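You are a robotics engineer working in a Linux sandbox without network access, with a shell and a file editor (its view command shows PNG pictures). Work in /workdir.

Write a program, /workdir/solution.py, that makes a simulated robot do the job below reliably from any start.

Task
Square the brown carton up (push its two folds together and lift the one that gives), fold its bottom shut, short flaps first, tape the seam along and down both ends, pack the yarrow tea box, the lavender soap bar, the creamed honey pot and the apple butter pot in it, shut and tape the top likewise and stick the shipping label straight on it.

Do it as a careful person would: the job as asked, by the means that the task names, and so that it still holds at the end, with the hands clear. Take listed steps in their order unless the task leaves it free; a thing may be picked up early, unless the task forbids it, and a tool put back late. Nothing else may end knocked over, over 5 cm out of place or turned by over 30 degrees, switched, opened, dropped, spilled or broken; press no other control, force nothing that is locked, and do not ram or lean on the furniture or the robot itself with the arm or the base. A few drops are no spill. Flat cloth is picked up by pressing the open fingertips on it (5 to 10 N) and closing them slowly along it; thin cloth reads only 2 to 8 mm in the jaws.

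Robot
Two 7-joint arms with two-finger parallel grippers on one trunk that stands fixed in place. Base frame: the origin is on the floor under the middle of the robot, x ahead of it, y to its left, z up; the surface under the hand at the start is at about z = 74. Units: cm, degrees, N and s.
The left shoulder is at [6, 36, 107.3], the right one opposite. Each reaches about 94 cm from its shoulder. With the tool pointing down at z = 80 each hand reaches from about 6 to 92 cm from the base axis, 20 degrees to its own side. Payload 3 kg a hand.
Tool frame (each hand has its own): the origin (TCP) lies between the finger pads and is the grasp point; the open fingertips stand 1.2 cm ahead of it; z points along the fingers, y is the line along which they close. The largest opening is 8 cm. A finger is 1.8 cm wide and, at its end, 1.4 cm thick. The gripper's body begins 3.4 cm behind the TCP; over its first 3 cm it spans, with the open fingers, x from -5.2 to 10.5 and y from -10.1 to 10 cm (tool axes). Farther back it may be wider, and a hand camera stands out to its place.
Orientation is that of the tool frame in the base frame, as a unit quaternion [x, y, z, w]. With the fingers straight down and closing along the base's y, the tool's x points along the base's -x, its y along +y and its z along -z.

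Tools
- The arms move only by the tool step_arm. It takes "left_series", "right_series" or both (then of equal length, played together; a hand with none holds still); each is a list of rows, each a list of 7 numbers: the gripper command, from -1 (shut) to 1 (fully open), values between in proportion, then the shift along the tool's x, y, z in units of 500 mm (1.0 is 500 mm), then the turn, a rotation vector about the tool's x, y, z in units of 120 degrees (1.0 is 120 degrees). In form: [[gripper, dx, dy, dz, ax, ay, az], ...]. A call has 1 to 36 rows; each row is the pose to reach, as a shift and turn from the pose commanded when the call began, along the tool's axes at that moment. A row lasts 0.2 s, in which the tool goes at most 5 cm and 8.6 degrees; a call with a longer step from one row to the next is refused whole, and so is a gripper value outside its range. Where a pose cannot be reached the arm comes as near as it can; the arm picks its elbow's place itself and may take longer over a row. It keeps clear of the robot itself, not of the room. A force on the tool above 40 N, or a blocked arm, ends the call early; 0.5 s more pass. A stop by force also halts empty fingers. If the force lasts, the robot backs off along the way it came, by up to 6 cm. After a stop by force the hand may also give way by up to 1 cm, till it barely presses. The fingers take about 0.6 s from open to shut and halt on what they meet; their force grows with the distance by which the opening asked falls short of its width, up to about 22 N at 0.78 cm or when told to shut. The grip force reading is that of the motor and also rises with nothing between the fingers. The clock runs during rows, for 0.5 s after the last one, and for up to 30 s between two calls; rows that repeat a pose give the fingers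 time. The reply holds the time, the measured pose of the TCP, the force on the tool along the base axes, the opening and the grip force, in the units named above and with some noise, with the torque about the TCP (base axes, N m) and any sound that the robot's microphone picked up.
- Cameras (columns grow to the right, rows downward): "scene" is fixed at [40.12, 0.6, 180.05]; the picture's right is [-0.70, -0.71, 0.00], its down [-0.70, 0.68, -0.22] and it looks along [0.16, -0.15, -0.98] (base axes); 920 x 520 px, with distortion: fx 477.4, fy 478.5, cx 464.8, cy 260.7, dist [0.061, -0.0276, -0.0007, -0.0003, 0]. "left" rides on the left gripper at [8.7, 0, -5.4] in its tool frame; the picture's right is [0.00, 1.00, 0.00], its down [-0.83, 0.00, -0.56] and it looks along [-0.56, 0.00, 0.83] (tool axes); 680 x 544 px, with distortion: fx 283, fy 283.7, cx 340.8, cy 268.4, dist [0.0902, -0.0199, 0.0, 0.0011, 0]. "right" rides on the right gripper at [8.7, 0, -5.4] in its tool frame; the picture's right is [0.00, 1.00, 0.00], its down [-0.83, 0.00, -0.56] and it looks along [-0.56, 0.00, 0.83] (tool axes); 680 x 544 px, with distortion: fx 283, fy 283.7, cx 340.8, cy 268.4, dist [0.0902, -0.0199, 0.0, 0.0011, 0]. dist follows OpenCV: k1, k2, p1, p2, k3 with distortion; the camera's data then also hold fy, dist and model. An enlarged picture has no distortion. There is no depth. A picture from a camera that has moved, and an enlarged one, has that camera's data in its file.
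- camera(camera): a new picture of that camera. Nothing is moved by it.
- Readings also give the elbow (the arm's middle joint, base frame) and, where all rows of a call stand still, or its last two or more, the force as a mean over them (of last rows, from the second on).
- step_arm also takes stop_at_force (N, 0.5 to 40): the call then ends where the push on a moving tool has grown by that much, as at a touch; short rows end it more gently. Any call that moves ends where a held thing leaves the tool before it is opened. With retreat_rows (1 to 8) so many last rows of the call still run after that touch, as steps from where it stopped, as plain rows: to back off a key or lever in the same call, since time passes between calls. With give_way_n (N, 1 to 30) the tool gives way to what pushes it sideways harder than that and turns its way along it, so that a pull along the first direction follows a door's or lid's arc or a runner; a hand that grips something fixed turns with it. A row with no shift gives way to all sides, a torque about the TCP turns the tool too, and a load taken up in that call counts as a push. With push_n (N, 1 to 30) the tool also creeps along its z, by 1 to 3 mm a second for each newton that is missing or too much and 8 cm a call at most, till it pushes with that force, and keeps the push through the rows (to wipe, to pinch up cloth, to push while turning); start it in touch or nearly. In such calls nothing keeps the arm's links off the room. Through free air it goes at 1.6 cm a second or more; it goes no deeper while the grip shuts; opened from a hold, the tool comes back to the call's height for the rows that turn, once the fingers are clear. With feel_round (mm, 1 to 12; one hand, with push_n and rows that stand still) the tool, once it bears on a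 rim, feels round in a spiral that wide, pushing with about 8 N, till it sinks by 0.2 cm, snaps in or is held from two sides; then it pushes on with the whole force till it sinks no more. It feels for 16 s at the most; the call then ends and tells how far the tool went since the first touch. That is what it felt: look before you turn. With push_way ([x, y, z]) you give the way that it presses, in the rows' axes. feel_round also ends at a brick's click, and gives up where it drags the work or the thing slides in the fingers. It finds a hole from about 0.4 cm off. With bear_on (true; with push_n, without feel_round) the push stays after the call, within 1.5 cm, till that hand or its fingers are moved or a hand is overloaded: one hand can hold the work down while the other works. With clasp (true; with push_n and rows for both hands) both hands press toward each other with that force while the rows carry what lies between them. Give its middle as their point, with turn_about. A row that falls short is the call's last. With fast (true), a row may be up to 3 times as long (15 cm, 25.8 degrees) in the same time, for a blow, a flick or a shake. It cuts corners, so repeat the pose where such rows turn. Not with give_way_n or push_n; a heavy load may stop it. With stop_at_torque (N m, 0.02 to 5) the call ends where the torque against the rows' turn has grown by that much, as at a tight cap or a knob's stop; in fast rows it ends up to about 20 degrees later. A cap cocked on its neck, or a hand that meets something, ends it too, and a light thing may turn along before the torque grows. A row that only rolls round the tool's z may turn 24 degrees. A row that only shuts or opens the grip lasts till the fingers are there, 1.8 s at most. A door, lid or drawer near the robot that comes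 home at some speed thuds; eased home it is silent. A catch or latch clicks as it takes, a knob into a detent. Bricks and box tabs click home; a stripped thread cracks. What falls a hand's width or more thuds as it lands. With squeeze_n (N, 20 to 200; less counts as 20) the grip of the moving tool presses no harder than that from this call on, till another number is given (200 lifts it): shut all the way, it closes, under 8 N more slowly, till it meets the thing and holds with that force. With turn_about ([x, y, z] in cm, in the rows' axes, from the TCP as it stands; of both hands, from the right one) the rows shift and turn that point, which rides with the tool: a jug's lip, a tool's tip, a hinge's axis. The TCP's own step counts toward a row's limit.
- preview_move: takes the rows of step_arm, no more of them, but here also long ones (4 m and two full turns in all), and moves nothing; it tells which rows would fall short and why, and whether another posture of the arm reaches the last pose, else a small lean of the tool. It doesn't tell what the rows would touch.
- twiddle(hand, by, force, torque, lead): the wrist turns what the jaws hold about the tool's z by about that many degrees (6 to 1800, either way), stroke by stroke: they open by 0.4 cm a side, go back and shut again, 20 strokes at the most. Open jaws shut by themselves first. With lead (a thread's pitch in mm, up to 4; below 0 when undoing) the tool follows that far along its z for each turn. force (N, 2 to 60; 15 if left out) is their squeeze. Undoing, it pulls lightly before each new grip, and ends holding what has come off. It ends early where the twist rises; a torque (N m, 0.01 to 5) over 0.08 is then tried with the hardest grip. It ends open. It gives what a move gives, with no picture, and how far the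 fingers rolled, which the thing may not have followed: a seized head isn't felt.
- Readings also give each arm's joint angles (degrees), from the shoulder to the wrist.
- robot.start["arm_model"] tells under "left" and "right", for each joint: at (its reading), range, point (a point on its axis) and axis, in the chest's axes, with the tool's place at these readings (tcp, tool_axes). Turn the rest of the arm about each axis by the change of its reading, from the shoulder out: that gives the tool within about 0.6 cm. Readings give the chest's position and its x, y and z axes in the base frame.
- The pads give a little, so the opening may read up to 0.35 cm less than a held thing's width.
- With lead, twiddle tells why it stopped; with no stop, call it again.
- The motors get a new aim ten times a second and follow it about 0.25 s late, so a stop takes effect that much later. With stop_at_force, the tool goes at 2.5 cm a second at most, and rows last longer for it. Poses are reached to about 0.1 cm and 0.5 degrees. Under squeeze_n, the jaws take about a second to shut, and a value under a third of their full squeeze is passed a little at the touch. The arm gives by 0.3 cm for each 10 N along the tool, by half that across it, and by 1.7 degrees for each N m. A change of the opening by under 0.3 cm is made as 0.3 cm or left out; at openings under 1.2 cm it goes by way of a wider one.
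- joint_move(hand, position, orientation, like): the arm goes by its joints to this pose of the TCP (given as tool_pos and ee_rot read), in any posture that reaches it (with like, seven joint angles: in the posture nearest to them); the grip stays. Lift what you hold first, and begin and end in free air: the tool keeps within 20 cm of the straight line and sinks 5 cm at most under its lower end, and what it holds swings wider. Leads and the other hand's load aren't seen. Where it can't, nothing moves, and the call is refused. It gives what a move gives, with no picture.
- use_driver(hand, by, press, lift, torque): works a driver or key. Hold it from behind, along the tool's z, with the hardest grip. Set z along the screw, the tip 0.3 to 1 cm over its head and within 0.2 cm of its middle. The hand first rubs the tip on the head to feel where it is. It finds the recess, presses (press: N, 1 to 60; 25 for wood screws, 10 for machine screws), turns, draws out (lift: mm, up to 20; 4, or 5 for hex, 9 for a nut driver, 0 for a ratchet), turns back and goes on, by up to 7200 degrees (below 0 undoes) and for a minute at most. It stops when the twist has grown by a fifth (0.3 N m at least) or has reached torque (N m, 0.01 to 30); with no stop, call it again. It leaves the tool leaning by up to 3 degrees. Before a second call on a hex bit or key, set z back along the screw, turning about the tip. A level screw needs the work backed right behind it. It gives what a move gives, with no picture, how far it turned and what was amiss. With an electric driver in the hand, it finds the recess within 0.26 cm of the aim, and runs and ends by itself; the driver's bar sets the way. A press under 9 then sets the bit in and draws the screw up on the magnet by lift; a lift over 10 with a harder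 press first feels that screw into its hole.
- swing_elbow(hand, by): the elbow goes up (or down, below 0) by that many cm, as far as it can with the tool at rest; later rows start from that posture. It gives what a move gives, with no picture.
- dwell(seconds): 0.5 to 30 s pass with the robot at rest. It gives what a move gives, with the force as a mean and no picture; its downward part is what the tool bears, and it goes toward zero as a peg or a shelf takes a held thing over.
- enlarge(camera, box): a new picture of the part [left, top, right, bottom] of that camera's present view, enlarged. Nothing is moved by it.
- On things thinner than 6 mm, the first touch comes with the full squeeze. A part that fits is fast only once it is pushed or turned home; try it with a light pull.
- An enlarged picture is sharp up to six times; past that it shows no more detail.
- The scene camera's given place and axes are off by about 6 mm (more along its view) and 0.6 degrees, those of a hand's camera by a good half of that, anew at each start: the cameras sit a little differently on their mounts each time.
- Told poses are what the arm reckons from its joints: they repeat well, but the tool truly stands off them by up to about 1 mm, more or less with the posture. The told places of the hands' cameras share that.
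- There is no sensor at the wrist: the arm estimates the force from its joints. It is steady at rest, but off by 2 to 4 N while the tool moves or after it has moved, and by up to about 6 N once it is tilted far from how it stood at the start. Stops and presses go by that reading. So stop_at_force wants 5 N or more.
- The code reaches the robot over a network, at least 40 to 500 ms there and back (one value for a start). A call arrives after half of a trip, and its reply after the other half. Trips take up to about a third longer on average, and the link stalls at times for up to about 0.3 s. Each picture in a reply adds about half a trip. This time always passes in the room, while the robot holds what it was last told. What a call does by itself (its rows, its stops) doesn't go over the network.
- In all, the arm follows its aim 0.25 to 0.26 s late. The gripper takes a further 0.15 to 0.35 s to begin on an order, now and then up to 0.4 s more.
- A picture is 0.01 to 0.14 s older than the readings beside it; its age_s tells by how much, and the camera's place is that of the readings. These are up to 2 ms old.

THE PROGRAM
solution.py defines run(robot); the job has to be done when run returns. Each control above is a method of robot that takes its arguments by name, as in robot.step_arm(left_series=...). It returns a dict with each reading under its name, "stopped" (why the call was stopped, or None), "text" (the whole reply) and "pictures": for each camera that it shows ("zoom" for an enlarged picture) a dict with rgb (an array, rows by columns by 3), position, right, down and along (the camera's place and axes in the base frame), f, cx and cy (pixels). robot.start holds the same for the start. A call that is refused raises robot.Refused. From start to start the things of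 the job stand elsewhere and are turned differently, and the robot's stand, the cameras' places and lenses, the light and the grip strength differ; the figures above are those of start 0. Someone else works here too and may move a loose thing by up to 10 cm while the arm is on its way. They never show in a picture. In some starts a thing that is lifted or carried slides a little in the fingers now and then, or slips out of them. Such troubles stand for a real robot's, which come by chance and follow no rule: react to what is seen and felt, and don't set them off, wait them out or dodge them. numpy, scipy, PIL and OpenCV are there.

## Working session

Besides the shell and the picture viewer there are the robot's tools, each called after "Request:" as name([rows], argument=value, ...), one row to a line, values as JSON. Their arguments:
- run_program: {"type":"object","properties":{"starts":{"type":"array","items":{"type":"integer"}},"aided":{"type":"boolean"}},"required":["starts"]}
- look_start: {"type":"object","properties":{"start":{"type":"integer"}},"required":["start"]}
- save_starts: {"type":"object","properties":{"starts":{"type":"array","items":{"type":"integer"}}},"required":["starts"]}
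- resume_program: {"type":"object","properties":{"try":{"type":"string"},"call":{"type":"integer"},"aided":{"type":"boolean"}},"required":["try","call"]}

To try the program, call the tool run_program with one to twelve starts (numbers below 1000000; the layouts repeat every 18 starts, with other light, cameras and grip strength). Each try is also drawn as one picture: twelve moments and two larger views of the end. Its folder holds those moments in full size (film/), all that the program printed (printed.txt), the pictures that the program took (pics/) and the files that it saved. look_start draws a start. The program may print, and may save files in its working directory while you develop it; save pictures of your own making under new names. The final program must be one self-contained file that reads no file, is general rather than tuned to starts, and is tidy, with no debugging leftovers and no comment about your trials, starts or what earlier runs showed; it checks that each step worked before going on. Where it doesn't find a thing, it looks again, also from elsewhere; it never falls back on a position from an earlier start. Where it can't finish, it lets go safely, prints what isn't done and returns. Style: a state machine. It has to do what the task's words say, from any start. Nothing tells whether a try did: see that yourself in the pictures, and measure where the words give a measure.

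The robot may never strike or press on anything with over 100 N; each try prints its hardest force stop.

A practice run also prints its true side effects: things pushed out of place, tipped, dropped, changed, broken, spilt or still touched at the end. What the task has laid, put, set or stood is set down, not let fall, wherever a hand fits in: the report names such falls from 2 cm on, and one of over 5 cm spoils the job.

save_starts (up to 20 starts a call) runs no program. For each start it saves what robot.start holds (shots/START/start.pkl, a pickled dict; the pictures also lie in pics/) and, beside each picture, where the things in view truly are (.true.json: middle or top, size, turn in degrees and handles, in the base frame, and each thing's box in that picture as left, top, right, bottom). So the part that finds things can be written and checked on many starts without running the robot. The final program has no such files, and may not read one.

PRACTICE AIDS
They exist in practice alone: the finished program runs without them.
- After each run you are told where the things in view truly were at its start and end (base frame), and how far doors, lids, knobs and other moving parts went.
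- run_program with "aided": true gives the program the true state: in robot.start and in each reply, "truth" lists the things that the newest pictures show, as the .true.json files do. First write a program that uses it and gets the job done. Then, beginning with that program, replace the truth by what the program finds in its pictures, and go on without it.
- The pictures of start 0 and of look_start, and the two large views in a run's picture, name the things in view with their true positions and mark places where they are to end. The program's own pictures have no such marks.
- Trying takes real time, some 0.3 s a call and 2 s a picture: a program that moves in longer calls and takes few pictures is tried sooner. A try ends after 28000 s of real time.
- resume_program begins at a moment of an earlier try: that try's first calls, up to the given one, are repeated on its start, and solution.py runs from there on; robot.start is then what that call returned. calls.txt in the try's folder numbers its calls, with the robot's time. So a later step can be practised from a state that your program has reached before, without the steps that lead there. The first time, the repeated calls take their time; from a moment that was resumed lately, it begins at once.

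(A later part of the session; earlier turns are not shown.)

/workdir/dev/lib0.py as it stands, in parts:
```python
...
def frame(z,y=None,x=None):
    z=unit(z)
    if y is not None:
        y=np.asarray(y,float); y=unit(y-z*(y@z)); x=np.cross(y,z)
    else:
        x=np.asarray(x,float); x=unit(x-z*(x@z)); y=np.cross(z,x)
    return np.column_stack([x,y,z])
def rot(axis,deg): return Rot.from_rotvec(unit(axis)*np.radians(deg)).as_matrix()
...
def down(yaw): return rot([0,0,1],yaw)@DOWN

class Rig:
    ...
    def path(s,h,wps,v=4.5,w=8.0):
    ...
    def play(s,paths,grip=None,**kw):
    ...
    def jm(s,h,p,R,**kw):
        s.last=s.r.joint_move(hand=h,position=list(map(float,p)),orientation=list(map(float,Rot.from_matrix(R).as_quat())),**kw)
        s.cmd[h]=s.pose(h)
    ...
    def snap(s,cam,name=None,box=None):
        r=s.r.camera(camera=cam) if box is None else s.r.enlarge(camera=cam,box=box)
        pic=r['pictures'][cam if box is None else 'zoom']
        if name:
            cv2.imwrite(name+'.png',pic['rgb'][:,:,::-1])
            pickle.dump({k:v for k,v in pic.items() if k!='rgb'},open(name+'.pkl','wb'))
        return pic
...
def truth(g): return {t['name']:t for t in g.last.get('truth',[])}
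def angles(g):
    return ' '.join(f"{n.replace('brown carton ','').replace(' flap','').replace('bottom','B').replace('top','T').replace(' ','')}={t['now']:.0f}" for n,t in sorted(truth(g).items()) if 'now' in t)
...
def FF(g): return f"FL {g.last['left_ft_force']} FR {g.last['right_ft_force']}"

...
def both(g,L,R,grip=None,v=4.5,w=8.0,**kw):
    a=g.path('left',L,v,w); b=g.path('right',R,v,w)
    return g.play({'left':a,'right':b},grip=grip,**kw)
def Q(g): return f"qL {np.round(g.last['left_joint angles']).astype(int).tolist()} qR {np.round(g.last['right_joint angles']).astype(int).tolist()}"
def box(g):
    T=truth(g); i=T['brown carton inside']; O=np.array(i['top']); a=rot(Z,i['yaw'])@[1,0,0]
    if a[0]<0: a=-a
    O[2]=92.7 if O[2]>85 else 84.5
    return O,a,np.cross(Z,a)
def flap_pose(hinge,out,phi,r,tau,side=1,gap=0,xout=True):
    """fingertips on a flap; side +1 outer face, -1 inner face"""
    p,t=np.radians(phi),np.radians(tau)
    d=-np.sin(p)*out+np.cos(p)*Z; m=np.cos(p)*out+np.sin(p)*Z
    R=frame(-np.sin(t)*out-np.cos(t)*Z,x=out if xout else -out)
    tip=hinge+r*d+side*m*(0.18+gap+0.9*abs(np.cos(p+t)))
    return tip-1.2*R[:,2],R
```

Request:
resume_program(try="runs/020_start11", call=62, aided=true)

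```text
start 11: the program ran to its end; ended at 153 s after 18 calls; force stops 0; side effects: none; picture: runs/021_start11/film.png
truly, at the start (base frame, cm): brown carton middle [58.7, -9.7, 74.2], turned -85.0 degrees; yarrow tea box middle [61.8, 33.3, 75.8], turned 178.0 degrees; brown carton inside top [54.3, -10.1, 82.8], turned -85.0 degrees; lavender soap bar middle [71.1, 12.4, 75.3], turned 124.0 degrees; creamed honey pot middle [52.0, 14.6, 76.0], turned 72.0 degrees; apple butter pot middle [50.4, 30.9, 76.0], turned 98.0 degrees; shipping label middle [85.3, 16.8, 81.5], turned -74.0 degrees; brown carton back wall middle [60.1, -26.7, 75.2], turned to 178.0 degrees (shut 90.0, open 0.0); brown carton left wall middle [58.4, -6.2, 74.9], turned to 2.0 degrees (shut 90.0, open 0.0); brown carton back top flap middle [69.4, -25.9, 75.2], turned to 0.0 degrees (shut 90.0, open 0.0); brown carton front top flap middle [68.1, -9.0, 74.2], turned to 0.0 degrees (shut 90.0, open 0.0); brown carton back bottom flap middle [50.7, -27.4, 75.2], turned to 0.0 degrees (shut 90.0, open 0.0); brown carton left top flap middle [67.4, -5.5, 74.9], turned to 0.0 degrees (shut 90.0, open 0.0); brown carton right wall middle [60.4, -30.2, 74.5], turned to 2.0 degrees (shut 90.0, open 0.0); brown carton front bottom flap middle [49.4, -10.5, 74.2], turned to 0.0 degrees (shut 90.0, open 0.0); brown carton left bottom flap middle [49.5, -7.0, 74.9], turned to 0.0 degrees (shut 90.0, open 0.0)
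truly, at the end (base frame, cm): brown carton middle [62.4, -11.9, 87.6], turned 146.0 degrees; yarrow tea box middle [61.8, 33.3, 75.8], turned 178.0 degrees; brown carton inside top [57.5, -19.0, 92.1], turned 146.0 degrees; lavender soap bar middle [71.1, 12.4, 75.3], turned 124.0 degrees; creamed honey pot middle [52.0, 14.6, 76.0], turned 72.0 degrees; apple butter pot middle [50.4, 30.9, 76.0], turned 98.0 degrees; shipping label middle [85.3, 16.8, 81.5], turned -74.0 degrees; brown carton right bottom flap middle [51.0, -14.5, 93.5], turned to 74.2 degrees (shut 90.0, open 0.0); brown carton left bottom flap middle [64.2, -23.6, 93.4], turned to 75.4 degrees (shut 90.0, open 0.0); brown carton back bottom flap middle [50.8, -29.2, 95.2], turned to -54.3 degrees (shut 90.0, open 0.0); brown carton front bottom flap middle [64.4, -9.0, 95.2], turned to -54.2 degrees (shut 90.0, open 0.0); brown carton right wall middle [47.5, -12.2, 87.6], turned to 90.2 degrees (shut 90.0, open 0.0); brown carton left wall middle [67.6, -25.9, 87.6], turned to 90.2 degrees (shut 90.0, open 0.0); brown carton back wall middle [52.7, -26.3, 87.6], turned to 89.8 degrees (shut 90.0, open 0.0); brown carton right top flap middle [47.5, -12.2, 78.7], turned to -0.0 degrees (shut 90.0, open 0.0); brown carton left top flap middle [67.6, -25.9, 78.7], turned to 0.0 degrees (shut 90.0, open 0.0)
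truly, parts that move: brown carton back wall turns from 90 (shut) to 0 (open) degrees: 178 at the start, 86.4 to 178 on the way, 89.8 at the end; brown carton left wall turns from 90 (shut) to 0 (open) degrees: 2 at the start, 2 to 93.6 on the way, 90.2 at the end; brown carton back top flap turns from 90 (shut) to 0 (open) degrees: 0 at the start, 0 to 0.4 on the way, 0.1 at the end; brown carton front top flap turns from 90 (shut) to 0 (open) degrees: 0 at the start, 0 to 0.9 on the way, 0.9 at the end; brown carton back bottom flap turns from 90 (shut) to 0 (open) degrees: 0 at the start, -107.4 to 0.2 on the way, -54.3 at the end; brown carton left top flap turns from 90 (shut) to 0 (open) degrees: 0 at the start, 0 to 0 on the way, 0 at the end; brown carton right wall turns from 90 (shut) to 0 (open) degrees: 2 at the start, 2 to 93.6 on the way, 90.2 at the end; brown carton front bottom flap turns from 90 (shut) to 0 (open) degrees: 0 at the start, -106.9 to 0 on the way, -54.2 at the end
-30 FL [-0.5, -5.1, 4.8] FR [0.4, 5.3, 1.8] backB=-28 frontB=-28 leftB=0 leftwall=86 rightB=-0 [58.2, -19.9, 92.1] 180.0
turned FL [-3.3, -2.2, 3.9] FR [3.7, 4.6, 2.0] backB=-28 frontB=-28 leftB=0 leftwall=94 rightB=-0 [57.5, -19.1, 92.1] 146.0
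rest FL [-0.3, 0.3, 0.9] FR [0.8, 2.0, 1.7] backB=-54 frontB=-54 leftB=0 leftwall=93 rightB=-0 [57.5, -19.1, 92.1] 146.0
qL [36, 3, 15, 117, -8, 46, 22] qR [-5, 22, 13, 86, 2, 80, -139]
in FL [-0.8, 1.1, 2.5] FR [-0.6, -0.8, 0.7] backB=-54 frontB=-54 leftB=0 leftwall=93 rightB=-0 [57.5, -19.1, 92.1] 146.0
50 FL [-6.1, 4.5, 4.6] FR [3.7, -2.3, 3.0] backB=-54 frontB=-54 leftB=48 leftwall=90 rightB=48 [57.5, -19.1, 92.1] 146.0
90 FL [-4.2, 5.1, 7.0] FR [1.9, -2.1, 6.1] backB=-54 frontB=-54 leftB=84 leftwall=90 rightB=84 [57.5, -19.1, 92.1] 146.0
110 FL [-2.7, 2.3, 9.1] FR [2.2, 0.8, 6.3] backB=-54 frontB=-54 leftB=105 leftwall=90 rightB=104 [57.5, -19.1, 92.1] 146.0
130 FL [1.9, -0.4, 6.5] FR [-1.7, 2.8, 5.3] backB=-54 frontB=-54 leftB=127 leftwall=90 rightB=125 [57.6, -19.0, 92.1] 146.0
held FL [1.9, -0.2, 6.0] FR [-1.7, 2.3, 4.8] backB=-54 frontB=-54 leftB=127 leftwall=90 rightB=126 [57.6, -19.0, 92.1] 146.0
back FL [-0.6, 1.1, 1.2] FR [-0.1, 0.9, 0.9] backB=-54 frontB=-54 leftB=75 leftwall=90 rightB=74 [57.5, -19.0, 92.1] 146.0
rest FL [-1.0, 1.8, 0.8] FR [0.4, 0.3, 0.2] backB=-54 frontB=-54 leftB=75 leftwall=90 rightB=74 [57.5, -19.0, 92.1] 146.0
```

```bash
cd /workdir
cat >> dev/lib0.py <<'E'
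def fold_pose(hinge,out,phi,r,tau,gap=0):
    """finger side lifts the edge of a spread flap, then the tip presses on its face"""
    if phi>-tau: return flap_pose(hinge,out,phi,r,tau,1,gap)
    p,t=np.radians(phi),np.radians(tau)
    d=-np.sin(p)*out+np.cos(p)*Z
    R=frame(-np.sin(t)*out-np.cos(t)*Z,x=out)
    tip=hinge+8.6*d+(8.6-r)*R[:,2]+(1.08+gap)*R[:,0]
    return tip-1.2*R[:,2],R
E
cat > solution.py <<'E'
import sys; sys.path.insert(0,'/workdir/dev')
from lib0 import *
def run(robot):
    g=Rig(robot)
    def rep(tag):
        T=truth(g); t=T.get('brown carton inside',{}); print(tag,FF(g),' '.join(w for w in angles(g).split() if 'B=' in w or 'leftw' in w),t.get('top'),t.get('yaw'))
    O,a,b=box(g)
    def pair(fl,fr,ph,v=1.6):
        return g.play({'left':g.path('left',[fl(p) for p in ph],v),'right':g.path('right',[fr(p) for p in ph],v)})
    up=lambda P,d:(P[0]+d*Z,P[1])
    tau=lambda p:np.interp(p,[-60,30,80],[10,15,30])
    fl=lambda p,gap=0:fold_pose(O+8.7*b,b,p,6.5,tau(p),gap); fr=lambda p,gap=0:fold_pose(O-8.7*b,-b,p,6.5,tau(p),gap)
    g.jm('right',*up(fr(-55,1.5),10),like=[10,0,0,130,0,50,-60]); g.jm('left',*up(fl(-55,1.5),10),like=[0,20,-30,90,0,70,-60]); print(Q(g))
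    both(g,[fl(-55,1.5)],[fr(-55,1.5)],v=2); rep('in')
    pair(fl,fr,np.arange(-55,-9,9)); rep(-10)
    L=[];R=[]; b0=b
    for y in np.linspace(0,34,8):
        b=rot(Z,y)@b0; L.append(fl(-10)); R.append(fr(-10))
    both(g,L,R); rep('turned'); a=np.cross(b,Z)
    for p in (0,10,20,30,45,60,75,90):
        pair(fl,fr,[p-5,p],v=1); rep(p)
        if g.last['stopped']: break
    g.snap('scene','s1'); g.last=robot.dwell(seconds=6); rep('held')
    pair(fl,fr,np.arange(p-10,19,-10)); rep('back')
    both(g,[up(fl(20),10)],[up(fr(20),10)]); rep('rest')
    g.snap('left','l0')
E
```

```text
(no output)
```

Request:
resume_program(try="runs/021_start11", call=80, aided=true)

```text
start 11: the program ran to its end; ended at 179 s after 14 calls; force stops 1, the hardest at 52 N; side effects: none; picture: runs/022_start11/film.png
truly, at the start (base frame, cm): brown carton middle [58.7, -9.7, 74.2], turned -85.0 degrees; yarrow tea box middle [61.8, 33.3, 75.8], turned 178.0 degrees; brown carton inside top [54.3, -10.1, 82.8], turned -85.0 degrees; lavender soap bar middle [71.1, 12.4, 75.3], turned 124.0 degrees; creamed honey pot middle [52.0, 14.6, 76.0], turned 72.0 degrees; apple butter pot middle [50.4, 30.9, 76.0], turned 98.0 degrees; shipping label middle [85.3, 16.8, 81.5], turned -74.0 degrees; brown carton back wall middle [60.1, -26.7, 75.2], turned to 178.0 degrees (shut 90.0, open 0.0); brown carton left wall middle [58.4, -6.2, 74.9], turned to 2.0 degrees (shut 90.0, open 0.0); brown carton back top flap middle [69.4, -25.9, 75.2], turned to 0.0 degrees (shut 90.0, open 0.0); brown carton front top flap middle [68.1, -9.0, 74.2], turned to 0.0 degrees (shut 90.0, open 0.0); brown carton back bottom flap middle [50.7, -27.4, 75.2], turned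 to 0.0 degrees (shut 90.0, open 0.0); brown carton left top flap middle [67.4, -5.5, 74.9], turned to 0.0 degrees (shut 90.0, open 0.0); brown carton right wall middle [60.4, -30.2, 74.5], turned to 2.0 degrees (shut 90.0, open 0.0); brown carton front bottom flap middle [49.4, -10.5, 74.2], turned to 0.0 degrees (shut 90.0, open 0.0); brown carton left bottom flap middle [49.5, -7.0, 74.9], turned to 0.0 degrees (shut 90.0, open 0.0)
truly, at the end (base frame, cm): brown carton middle [57.3, -10.4, 87.6], turned -180.0 degrees; yarrow tea box middle [61.8, 33.3, 75.8], turned 178.0 degrees; brown carton inside top [57.3, -19.1, 92.1], turned -180.0 degrees; creamed honey pot middle [52.0, 14.6, 76.0], turned 72.0 degrees; apple butter pot middle [50.4, 30.9, 76.0], turned 98.0 degrees; shipping label middle [85.3, 16.8, 81.5], turned -74.0 degrees; brown carton back bottom flap middle [57.3, -28.3, 97.0], turned to -7.4 degrees (shut 90.0, open 0.0); brown carton front bottom flap middle [57.3, -9.9, 97.0], turned to -7.4 degrees (shut 90.0, open 0.0); brown carton left bottom flap middle [65.3, -19.1, 93.4], turned to 75.3 degrees (shut 90.0, open 0.0); brown carton right bottom flap middle [49.2, -19.1, 93.5], turned to 74.2 degrees (shut 90.0, open 0.0); brown carton back wall middle [57.3, -27.8, 87.6], turned to 90.1 degrees (shut 90.0, open 0.0); brown carton left wall middle [69.5, -19.1, 87.6], turned to 89.9 degrees (shut 90.0, open 0.0); brown carton right wall middle [45.1, -19.1, 87.6], turned to 89.9 degrees (shut 90.0, open 0.0); brown carton back top flap middle [57.3, -27.8, 78.3], turned to 0.1 degrees (shut 90.0, open 0.0); brown carton front top flap middle [57.3, -10.5, 78.3], turned to 1.3 degrees (shut 90.0, open 0.0); brown carton right top flap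 middle [45.1, -19.1, 78.7], turned to -0.0 degrees (shut 90.0, open 0.0)
truly, parts that move: brown carton back wall turns from 90 (shut) to 0 (open) degrees: 178 at the start, 86.4 to 178 on the way, 90.1 at the end; brown carton left wall turns from 90 (shut) to 0 (open) degrees: 2 at the start, 2 to 93.6 on the way, 89.9 at the end; brown carton back top flap turns from 90 (shut) to 0 (open) degrees: 0 at the start, 0 to 0.4 on the way, 0.1 at the end; brown carton front top flap turns from 90 (shut) to 0 (open) degrees: 0 at the start, 0 to 1.3 on the way, 1.3 at the end; brown carton back bottom flap turns from 90 (shut) to 0 (open) degrees: 0 at the start, -107.4 to 9.7 on the way, -7.4 at the end; brown carton left top flap turns from 90 (shut) to 0 (open) degrees: 0 at the start, 0 to 0 on the way, 0 at the end; brown carton right wall turns from 90 (shut) to 0 (open) degrees: 2 at the start, 2 to 93.6 on the way, 89.9 at the end; brown carton front bottom flap turns from 90 (shut) to 0 (open) degrees: 0 at the start, -106.9 to 9.7 on the way, -7.4 at the end
qL [28, 37, 4, 66, 8, 77, -95] qR [0, -26, 0, 148, 11, 53, -63]
in FL [-0.8, 2.1, 2.7] FR [0.4, 0.7, 0.5] backB=-54 frontB=-54 leftB=75 leftwall=90 rightB=74 [57.5, -19.0, 92.1] 146.0
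-10 FL [1.1, 2.4, 0.6] FR [-2.8, -1.0, 0.6] backB=-10 frontB=-11 leftB=75 leftwall=90 rightB=74 [57.6, -19.1, 92.1] 146.0
turned FL [1.0, 1.6, 1.5] FR [-1.1, -1.4, 0.0] backB=-10 frontB=-11 leftB=75 leftwall=85 rightB=74 [57.9, -19.2, 92.1] -180.0
0 FL [-0.4, 2.4, 1.4] FR [-0.8, -2.1, -0.4] backB=-1 frontB=-0 leftB=75 leftwall=88 rightB=74 [57.4, -19.0, 92.1] -180.0
10 FL [0.1, 6.2, 2.3] FR [-0.1, -6.2, 2.5] backB=9 frontB=9 leftB=75 leftwall=90 rightB=74 [57.3, -19.0, 92.1] 180.0
20 FL [-0.4, 30.6, 6.6] FR [-0.1, -29.5, 6.0] backB=9 frontB=9 leftB=75 leftwall=90 rightB=74 [57.3, -19.0, 92.1] 180.0
STOPPED stopped in row 2 (left hand): the force on the tool passed its limit at 52 N (the readings are from after the stop); the commanded pose is now the measured one
30 FL [0.5, 4.0, 2.6] FR [-0.9, -4.0, -0.1] backB=9 frontB=9 leftB=75 leftwall=90 rightB=74 [57.3, -19.0, 92.1] 180.0
held FL [0.3, 4.1, 2.4] FR [0.4, -3.4, -0.1] backB=9 frontB=9 leftB=75 leftwall=90 rightB=75 [57.3, -19.0, 92.1] 180.0
back FL [-0.5, 32.2, 6.4] FR [0.3, -30.7, 4.4] backB=10 frontB=10 leftB=75 leftwall=90 rightB=75 [57.3, -19.0, 92.1] 180.0
rest FL [-0.3, 2.3, 0.6] FR [-1.4, 1.9, 0.2] backB=-7 frontB=-7 leftB=75 leftwall=90 rightB=74 [57.3, -19.1, 92.1] -180.0
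```

```bash
cd /workdir
tail -18 runs/021_start11/calls.txt | cut -c1-30 | tr '\n' ';'
cat > solution.py <<'E'
import sys; sys.path.insert(0,'/workdir/dev')
from lib0 import *
def run(robot):
    g=Rig(robot)
    def rep(tag):
        T=truth(g); t=T.get('brown carton inside',{}); print(tag,FF(g),' '.join(w for w in angles(g).split() if 'B=' in w or 'leftw' in w),t.get('top'),t.get('yaw'))
    def pair(fl,fr,ph,v=1.6):
        return g.play({'left':g.path('left',[fl(p) for p in ph],v),'right':g.path('right',[fr(p) for p in ph],v)})
    up=lambda P,d:(P[0]+d*Z,P[1])
    O,a,b=box(g); H=O-0.35*Z
    r=lambda p:np.interp(p,[100,150],[4.6,3.6]); tau=lambda p:np.interp(p,[100,140],[12,5])
    fl=lambda p,gap=0:flap_pose(H-12.2*a,-a,p,r(p),tau(p),1,gap); fr=lambda p,gap=0:flap_pose(H+12.2*a,a,p,r(p),tau(p),1,gap)
    for top,wait in ((130,25),(142,5),(152,5),(162,5)):
        pair(fl,fr,np.linspace(100,top,8)); rep(top)
        if g.last['stopped']: break
        g.last=robot.dwell(seconds=wait)
        pair(fl,fr,np.linspace(top,65,10)); rep('rest')
    pair(fl,fr,[120,100,70]); both(g,[up(fl(60),10)],[up(fr(60),10)]); rep('rest')
E
```

```text
63 117.7 s step_arm;64 120.0 s step_arm;65 122.3 s step_arm;66 124.4 s step_arm;67 125.7 s step_arm;68 127.5 s step_arm;69 132.2 s joint_move;70 135.2 s joint_move;71 137.1 s step_arm;72 139.0 s step_arm;73 140.5 s step_arm;74 141.6 s step_arm;75 142.7 s step_arm;76 142.9 s camera;77 148.7 s dwell;78 150.9 s step_arm;79 152.4 s step_arm;80 152.6 s camera;
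```

Request:
resume_program(try="runs/021_start11", call=74, aided=true)

```text
start 11: the program ran to its end; ended at 209 s after 14 calls; force stops 0; side effects: none; picture: runs/023_start11/film.png
truly, at the start (base frame, cm): brown carton middle [58.7, -9.7, 74.2], turned -85.0 degrees; yarrow tea box middle [61.8, 33.3, 75.8], turned 178.0 degrees; brown carton inside top [54.3, -10.1, 82.8], turned -85.0 degrees; lavender soap bar middle [71.1, 12.4, 75.3], turned 124.0 degrees; creamed honey pot middle [52.0, 14.6, 76.0], turned 72.0 degrees; apple butter pot middle [50.4, 30.9, 76.0], turned 98.0 degrees; shipping label middle [85.3, 16.8, 81.5], turned -74.0 degrees; brown carton back wall middle [60.1, -26.7, 75.2], turned to 178.0 degrees (shut 90.0, open 0.0); brown carton left wall middle [58.4, -6.2, 74.9], turned to 2.0 degrees (shut 90.0, open 0.0); brown carton back top flap middle [69.4, -25.9, 75.2], turned to 0.0 degrees (shut 90.0, open 0.0); brown carton front top flap middle [68.1, -9.0, 74.2], turned to 0.0 degrees (shut 90.0, open 0.0); brown carton back bottom flap middle [50.7, -27.4, 75.2], turned to 0.0 degrees (shut 90.0, open 0.0); brown carton left top flap middle [67.4, -5.5, 74.9], turned to 0.0 degrees (shut 90.0, open 0.0); brown carton right wall middle [60.4, -30.2, 74.5], turned to 2.0 degrees (shut 90.0, open 0.0); brown carton front bottom flap middle [49.4, -10.5, 74.2], turned to 0.0 degrees (shut 90.0, open 0.0); brown carton left bottom flap middle [49.5, -7.0, 74.9], turned to 0.0 degrees (shut 90.0, open 0.0)
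truly, at the end (base frame, cm): brown carton middle [62.2, -11.7, 87.6], turned 146.0 degrees; yarrow tea box middle [61.8, 33.3, 75.8], turned 178.0 degrees; brown carton inside top [57.4, -18.9, 92.1], turned 146.0 degrees; lavender soap bar middle [71.1, 12.4, 75.3], turned 124.0 degrees; creamed honey pot middle [52.0, 14.6, 76.0], turned 72.0 degrees; apple butter pot middle [50.4, 30.9, 76.0], turned 98.0 degrees; shipping label middle [85.3, 16.8, 81.5], turned -74.0 degrees; brown carton right bottom flap middle [50.8, -14.5, 91.8], turned to 96.7 degrees (shut 90.0, open 0.0); brown carton left bottom flap middle [63.9, -23.3, 91.6], turned to 99.4 degrees (shut 90.0, open 0.0); brown carton front bottom flap middle [64.1, -8.8, 95.3], turned to -54.0 degrees (shut 90.0, open 0.0); brown carton back bottom flap middle [50.5, -29.0, 95.2], turned to -54.1 degrees (shut 90.0, open 0.0); brown carton left wall middle [67.5, -25.7, 87.6], turned to 89.6 degrees (shut 90.0, open 0.0); brown carton right wall middle [47.2, -12.1, 87.6], turned to 89.6 degrees (shut 90.0, open 0.0); brown carton back wall middle [52.5, -26.1, 87.6], turned to 90.4 degrees (shut 90.0, open 0.0); brown carton left top flap middle [67.5, -25.7, 78.7], turned to -0.0 degrees (shut 90.0, open 0.0); brown carton right top flap middle [47.2, -12.1, 78.7], turned to -0.0 degrees (shut 90.0, open 0.0)
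truly, parts that move: brown carton back wall turns from 90 (shut) to 0 (open) degrees: 178 at the start, 86.4 to 178 on the way, 90.4 at the end; brown carton left wall turns from 90 (shut) to 0 (open) degrees: 2 at the start, 2 to 93.6 on the way, 89.6 at the end; brown carton back top flap turns from 90 (shut) to 0 (open) degrees: 0 at the start, 0 to 0.4 on the way, 0.3 at the end; brown carton front top flap turns from 90 (shut) to 0 (open) degrees: 0 at the start, 0 to 0.7 on the way, 0.7 at the end; brown carton back bottom flap turns from 90 (shut) to 0 (open) degrees: 0 at the start, -107.4 to 0.2 on the way, -54.1 at the end; brown carton left top flap turns from 90 (shut) to 0 (open) degrees: 0 at the start, 0 to 0 on the way, -0 at the end; brown carton right wall turns from 90 (shut) to 0 (open) degrees: 2 at the start, 2 to 93.6 on the way, 89.6 at the end; brown carton front bottom flap turns from 90 (shut) to 0 (open) degrees: 0 at the start, -106.9 to 0 on the way, -54 at the end
130 FL [4.5, -1.4, 5.8] FR [-2.9, 2.3, 4.7] backB=-54 frontB=-54 leftB=130 leftwall=90 rightB=128 [57.4, -18.9, 92.1] 146.0
rest FL [-0.1, 2.2, 1.7] FR [-0.8, 1.3, 0.5] backB=-54 frontB=-54 leftB=79 leftwall=90 rightB=78 [57.4, -18.9, 92.1] 146.0
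142 FL [3.2, -1.6, 5.0] FR [-3.9, 3.4, 2.9] backB=-54 frontB=-54 leftB=145 leftwall=90 rightB=139 [57.3, -18.8, 92.1] 146.0
rest FL [-0.9, 1.8, -0.2] FR [0.7, 0.7, -0.8] backB=-54 frontB=-54 leftB=88 leftwall=90 rightB=84 [57.3, -18.8, 92.1] 146.0
152 FL [2.9, -1.6, 4.6] FR [-5.5, 2.2, 2.2] backB=-54 frontB=-54 leftB=154 leftwall=90 rightB=149 [57.3, -18.8, 92.1] 146.0
rest FL [0.1, 0.6, -0.3] FR [0.0, 0.5, 0.3] backB=-54 frontB=-54 leftB=94 leftwall=90 rightB=90 [57.4, -18.9, 92.1] 146.0
162 FL [2.1, -2.3, 4.2] FR [-3.4, 2.0, 3.2] backB=-54 frontB=-54 leftB=163 leftwall=90 rightB=159 [57.3, -18.9, 92.1] 146.0
rest FL [0.4, 0.6, 1.6] FR [-0.8, -0.3, -0.3] backB=-54 frontB=-54 leftB=99 leftwall=90 rightB=97 [57.3, -18.9, 92.1] 146.0
rest FL [-1.2, 1.2, 0.6] FR [1.2, 1.0, -1.4] backB=-54 frontB=-54 leftB=99 leftwall=90 rightB=97 [57.4, -18.9, 92.1] 146.0
```

```bash
cd /workdir; ls; ls runs | tail -30; nproc; free -g
```

```text
dev
pics
runs
shots
solution.py
start0
002_start5
003_start8
004_start8
005_start8
006_start10
007_start10
008_start0
008_start1
008_start2
008_start3
008_start4
008_start5
009_start11
010_start11
011_start11
012_start11
013_start11
014_start11
015_start11
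016_start11
017_start11
018_start11
019_start11
020_start11
021_start11
022_start11
023_start11
2
               total        used        free      shared  buff/cache   available
Mem:               3           0           3           0           0           3
Swap:              0           0           0
```

```bash
cd /workdir; cat dev/lib0.py; cat runs/022_start11/solution.py; cat runs/023_start11/solution.py
```

```text
import numpy as np, cv2, json, pickle
from scipy.spatial.transform import Rotation as Rot, Slerp

def unit(v):
    v=np.asarray(v,float); return v/np.linalg.norm(v)
def frame(z,y=None,x=None):
    z=unit(z)
    if y is not None:
        y=np.asarray(y,float); y=unit(y-z*(y@z)); x=np.cross(y,z)
    else:
        x=np.asarray(x,float); x=unit(x-z*(x@z)); y=np.cross(z,x)
    return np.column_stack([x,y,z])
def rot(axis,deg): return Rot.from_rotvec(unit(axis)*np.radians(deg)).as_matrix()
DOWN=frame([0,0,-1],y=[0,1,0])
def down(yaw): return rot([0,0,1],yaw)@DOWN

class Rig:
    def __init__(s,robot):
        s.r=robot; s.last=robot.start
        s.cmd={h:s.pose(h) for h in('left','right')}
        s.grip={h:(1.0 if s.last[h+'_width']>7.9 else s.last[h+'_width']/4-1) for h in('left','right')}
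    def pose(s,h):
        return np.array(s.last[h+'_tool_pos'],float),Rot.from_quat(s.last[h+'_ee_rot']).as_matrix()
    def path(s,h,wps,v=4.5,w=8.0):
        p0,R0=s.cmd[h]; out=[]
        for p,R in wps:
            p=np.asarray(p,float); R=R0 if R is None else R
            rv=Rot.from_matrix(R0.T@R).as_rotvec()
            n=max(1,int(np.ceil(max(np.linalg.norm(p-p0)/v,np.degrees(np.linalg.norm(rv))/w))))
            for k in range(1,n+1):
                out.append((p0+(p-p0)*k/n,R0@Rot.from_rotvec(rv*k/n).as_matrix()))
            p0,R0=p,R
        return out
    def play(s,paths,grip=None,**kw):
        n=max(len(v) for v in paths.values())
        for h in paths:
            paths[h]=paths[h]+[paths[h][-1]]*(n-len(paths[h]))
            if grip and h in grip: s.grip[h]=grip[h]
        for i in range(0,n,36):
            a={}
            for h,pp in paths.items():
                p0,R0=s.cmd[h]
                a[h+'_series']=[[float(s.grip[h])]+list(map(float,R0.T@(p-p0)/50))+list(map(float,np.degrees(Rot.from_matrix(R0.T@R).as_rotvec())/120)) for p,R in pp[i:i+36]]
            s.last=s.r.step_arm(**a,**kw)
            for h,pp in paths.items():
                s.cmd[h]=pp[i:i+36][-1] if not (s.last['stopped'] or 'out of reach' in s.last['text']) else s.pose(h)
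            if s.last['stopped']:
                print('STOPPED',s.last['stopped']); break
            if 'out of reach' in s.last['text']:
                print('REACH',[l for l in s.last['text'].split(chr(10)) if 'reach' in l]); break
        return s.last
    def go(s,h,p,R=None,grip=None,v=4.5,w=8.0,**kw):
        return s.play({h:s.path(h,[(p,R)],v,w)},grip=None if grip is None else {h:grip},**kw)
    def jm(s,h,p,R,**kw):
        s.last=s.r.joint_move(hand=h,position=list(map(float,p)),orientation=list(map(float,Rot.from_matrix(R).as_quat())),**kw)
        s.cmd[h]=s.pose(h)
    def show(s,tag=''):
        L=s.last
        print(tag,'t',L['t'],*[f"\n   {h}: p={L[h+'_tool_pos']} cmd={np.round(s.cmd[h][0],2).tolist()} F={L[h+'_ft_force']} M={L[h+'_moment']} w={L[h+'_width']} gf={L[h+'_finger_force']} q={L[h+'_joint angles']}" for h in('left','right')])
    def snap(s,cam,name=None,box=None):
        r=s.r.camera(camera=cam) if box is None else s.r.enlarge(camera=cam,box=box)
        pic=r['pictures'][cam if box is None else 'zoom']
        if name:
            cv2.imwrite(name+'.png',pic['rgb'][:,:,::-1])
            pickle.dump({k:v for k,v in pic.items() if k!='rgb'},open(name+'.pkl','wb'))
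        return pic
def campose(eye,target,up=(0,0,1)):
    """tool pose so that the hand camera stands at eye and looks at target; picture-down is 'up' in the world"""
    al=unit(np.array(target,float)-eye); u=np.array(up,float); dn=unit(u-al*(u@al)); rt=np.cross(dn,al)
    Cw=np.column_stack([rt,dn,al])
    Ct=np.column_stack([[0,1,0],unit([-0.8277,0,-0.5612]),unit([-0.5612,0,0.8277])])
    R=Cw@Ct.T
    return np.array(eye,float)-R@np.array([8.7,0,-5.4]),R
def proj(pic,P):
    d=np.asarray(P,float)-pic['position']; return np.array([pic['cx']+pic['f']*(d@pic['right'])/(d@pic['along']),pic['cy']+pic['f']*(d@pic['down'])/(d@pic['along'])])
def zoomat(g,h,P,half,name):
    pic=g.snap(h,name); u,v=proj(pic,P); H,W=pic['rgb'].shape[:2]
    u=np.clip(u,half,W-half); v=np.clip(v,half*.8,H-half*.8)
    g.snap(h,name+'_z',box=[int(u-half),int(v-half*.8),int(u+half),int(v+half*.8)])
def truth(g): return {t['name']:t for t in g.last.get('truth',[])}
def angles(g):
    return ' '.join(f"{n.replace('brown carton ','').replace(' flap','').replace('bottom','B').replace('top','T').replace(' ','')}={t['now']:.0f}" for n,t in sorted(truth(g).items()) if 'now' in t)
Z=np.array([0,0,1.])
def carton(g):
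    T=truth(g); c=np.array(T['brown carton']['centre']); yaw=T['brown carton']['yaw']
    e=rot(Z,yaw)@[1,0,0]; return c,e,np.cross(Z,e)
def hold(g,hands=('left','right'),n=3):
    return g.play({h:[g.cmd[h]]*n for h in hands})
def FF(g): return f"FL {g.last['left_ft_force']} FR {g.last['right_ft_force']}"

def r1(v): return np.round(np.asarray(v,float),1).tolist()
def both(g,L,R,grip=None,v=4.5,w=8.0,**kw):
    a=g.path('left',L,v,w); b=g.path('right',R,v,w)
    return g.play({'left':a,'right':b},grip=grip,**kw)
def Q(g): return f"qL {np.round(g.last['left_joint angles']).astype(int).tolist()} qR {np.round(g.last['right_joint angles']).astype(int).tolist()}"
def box(g):
    T=truth(g); i=T['brown carton inside']; O=np.array(i['top']); a=rot(Z,i['yaw'])@[1,0,0]
    if a[0]<0: a=-a
    O[2]=92.7 if O[2]>85 else 84.5
    return O,a,np.cross(Z,a)
def flap_pose(hinge,out,phi,r,tau,side=1,gap=0,xout=True):
    """fingertips on a flap; side +1 outer face, -1 inner face"""
    p,t=np.radians(phi),np.radians(tau)
    d=-np.sin(p)*out+np.cos(p)*Z; m=np.cos(p)*out+np.sin(p)*Z
    R=frame(-np.sin(t)*out-np.cos(t)*Z,x=out if xout else -out)
    tip=hinge+r*d+side*m*(0.18+gap+0.9*abs(np.cos(p+t)))
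    return tip-1.2*R[:,2],R
def fold_pose(hinge,out,phi,r,tau,gap=0):
    """finger side lifts the edge of a spread flap, then the tip presses on its face"""
    if phi>-tau: return flap_pose(hinge,out,phi,r,tau,1,gap)
    p,t=np.radians(phi),np.radians(tau)
    d=-np.sin(p)*out+np.cos(p)*Z
    R=frame(-np.sin(t)*out-np.cos(t)*Z,x=out)
    tip=hinge+8.6*d+(8.6-r)*R[:,2]+(1.08+gap)*R[:,0]
    return tip-1.2*R[:,2],R
import sys; sys.path.insert(0,'/workdir/dev')
from lib0 import *
def run(robot):
    g=Rig(robot)
    def rep(tag):
        T=truth(g); t=T.get('brown carton inside',{}); print(tag,FF(g),' '.join(w for w in angles(g).split() if 'B=' in w or 'leftw' in w),t.get('top'),t.get('yaw'))
    O,a,b=box(g)
    def pair(fl,fr,ph,v=1.6):
        return g.play({'left':g.path('left',[fl(p) for p in ph],v),'right':g.path('right',[fr(p) for p in ph],v)})
    up=lambda P,d:(P[0]+d*Z,P[1])
    tau=lambda p:np.interp(p,[-60,30,80],[10,15,30])
    fl=lambda p,gap=0:fold_pose(O+8.7*b,b,p,6.5,tau(p),gap); fr=lambda p,gap=0:fold_pose(O-8.7*b,-b,p,6.5,tau(p),gap)
    g.jm('right',*up(fr(-55,1.5),10),like=[10,0,0,130,0,50,-60]); g.jm('left',*up(fl(-55,1.5),10),like=[0,20,-30,90,0,70,-60]); print(Q(g))
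    both(g,[fl(-55,1.5)],[fr(-55,1.5)],v=2); rep('in')
    pair(fl,fr,np.arange(-55,-9,9)); rep(-10)
    L=[];R=[]; b0=b
    for y in np.linspace(0,34,8):
        b=rot(Z,y)@b0; L.append(fl(-10)); R.append(fr(-10))
    both(g,L,R); rep('turned'); a=np.cross(b,Z)
    for p in (0,10,20,30,45,60,75,90):
        pair(fl,fr,[p-5,p],v=1); rep(p)
        if g.last['stopped']: break
    g.snap('scene','s1'); g.last=robot.dwell(seconds=6); rep('held')
    pair(fl,fr,np.arange(p-10,19,-10)); rep('back')
    both(g,[up(fl(20),10)],[up(fr(20),10)]); rep('rest')
    g.snap('left','l0')
import sys; sys.path.insert(0,'/workdir/dev')
from lib0 import *
def run(robot):
    g=Rig(robot)
    def rep(tag):
        T=truth(g); t=T.get('brown carton inside',{}); print(tag,FF(g),' '.join(w for w in angles(g).split() if 'B=' in w or 'leftw' in w),t.get('top'),t.get('yaw'))
    def pair(fl,fr,ph,v=1.6):
        return g.play({'left':g.path('left',[fl(p) for p in ph],v),'right':g.path('right',[fr(p) for p in ph],v)})
    up=lambda P,d:(P[0]+d*Z,P[1])
    O,a,b=box(g); H=O-0.35*Z
    r=lambda p:np.interp(p,[100,150],[4.6,3.6]); tau=lambda p:np.interp(p,[100,140],[12,5])
    fl=lambda p,gap=0:flap_pose(H-12.2*a,-a,p,r(p),tau(p),1,gap); fr=lambda p,gap=0:flap_pose(H+12.2*a,a,p,r(p),tau(p),1,gap)
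    for top,wait in ((130,25),(142,5),(152,5),(162,5)):
        pair(fl,fr,np.linspace(100,top,8)); rep(top)
        if g.last['stopped']: break
        g.last=robot.dwell(seconds=wait)
        pair(fl,fr,np.linspace(top,65,10)); rep('rest')
    pair(fl,fr,[120,100,70]); both(g,[up(fl(60),10)],[up(fr(60),10)]); rep('rest')
```

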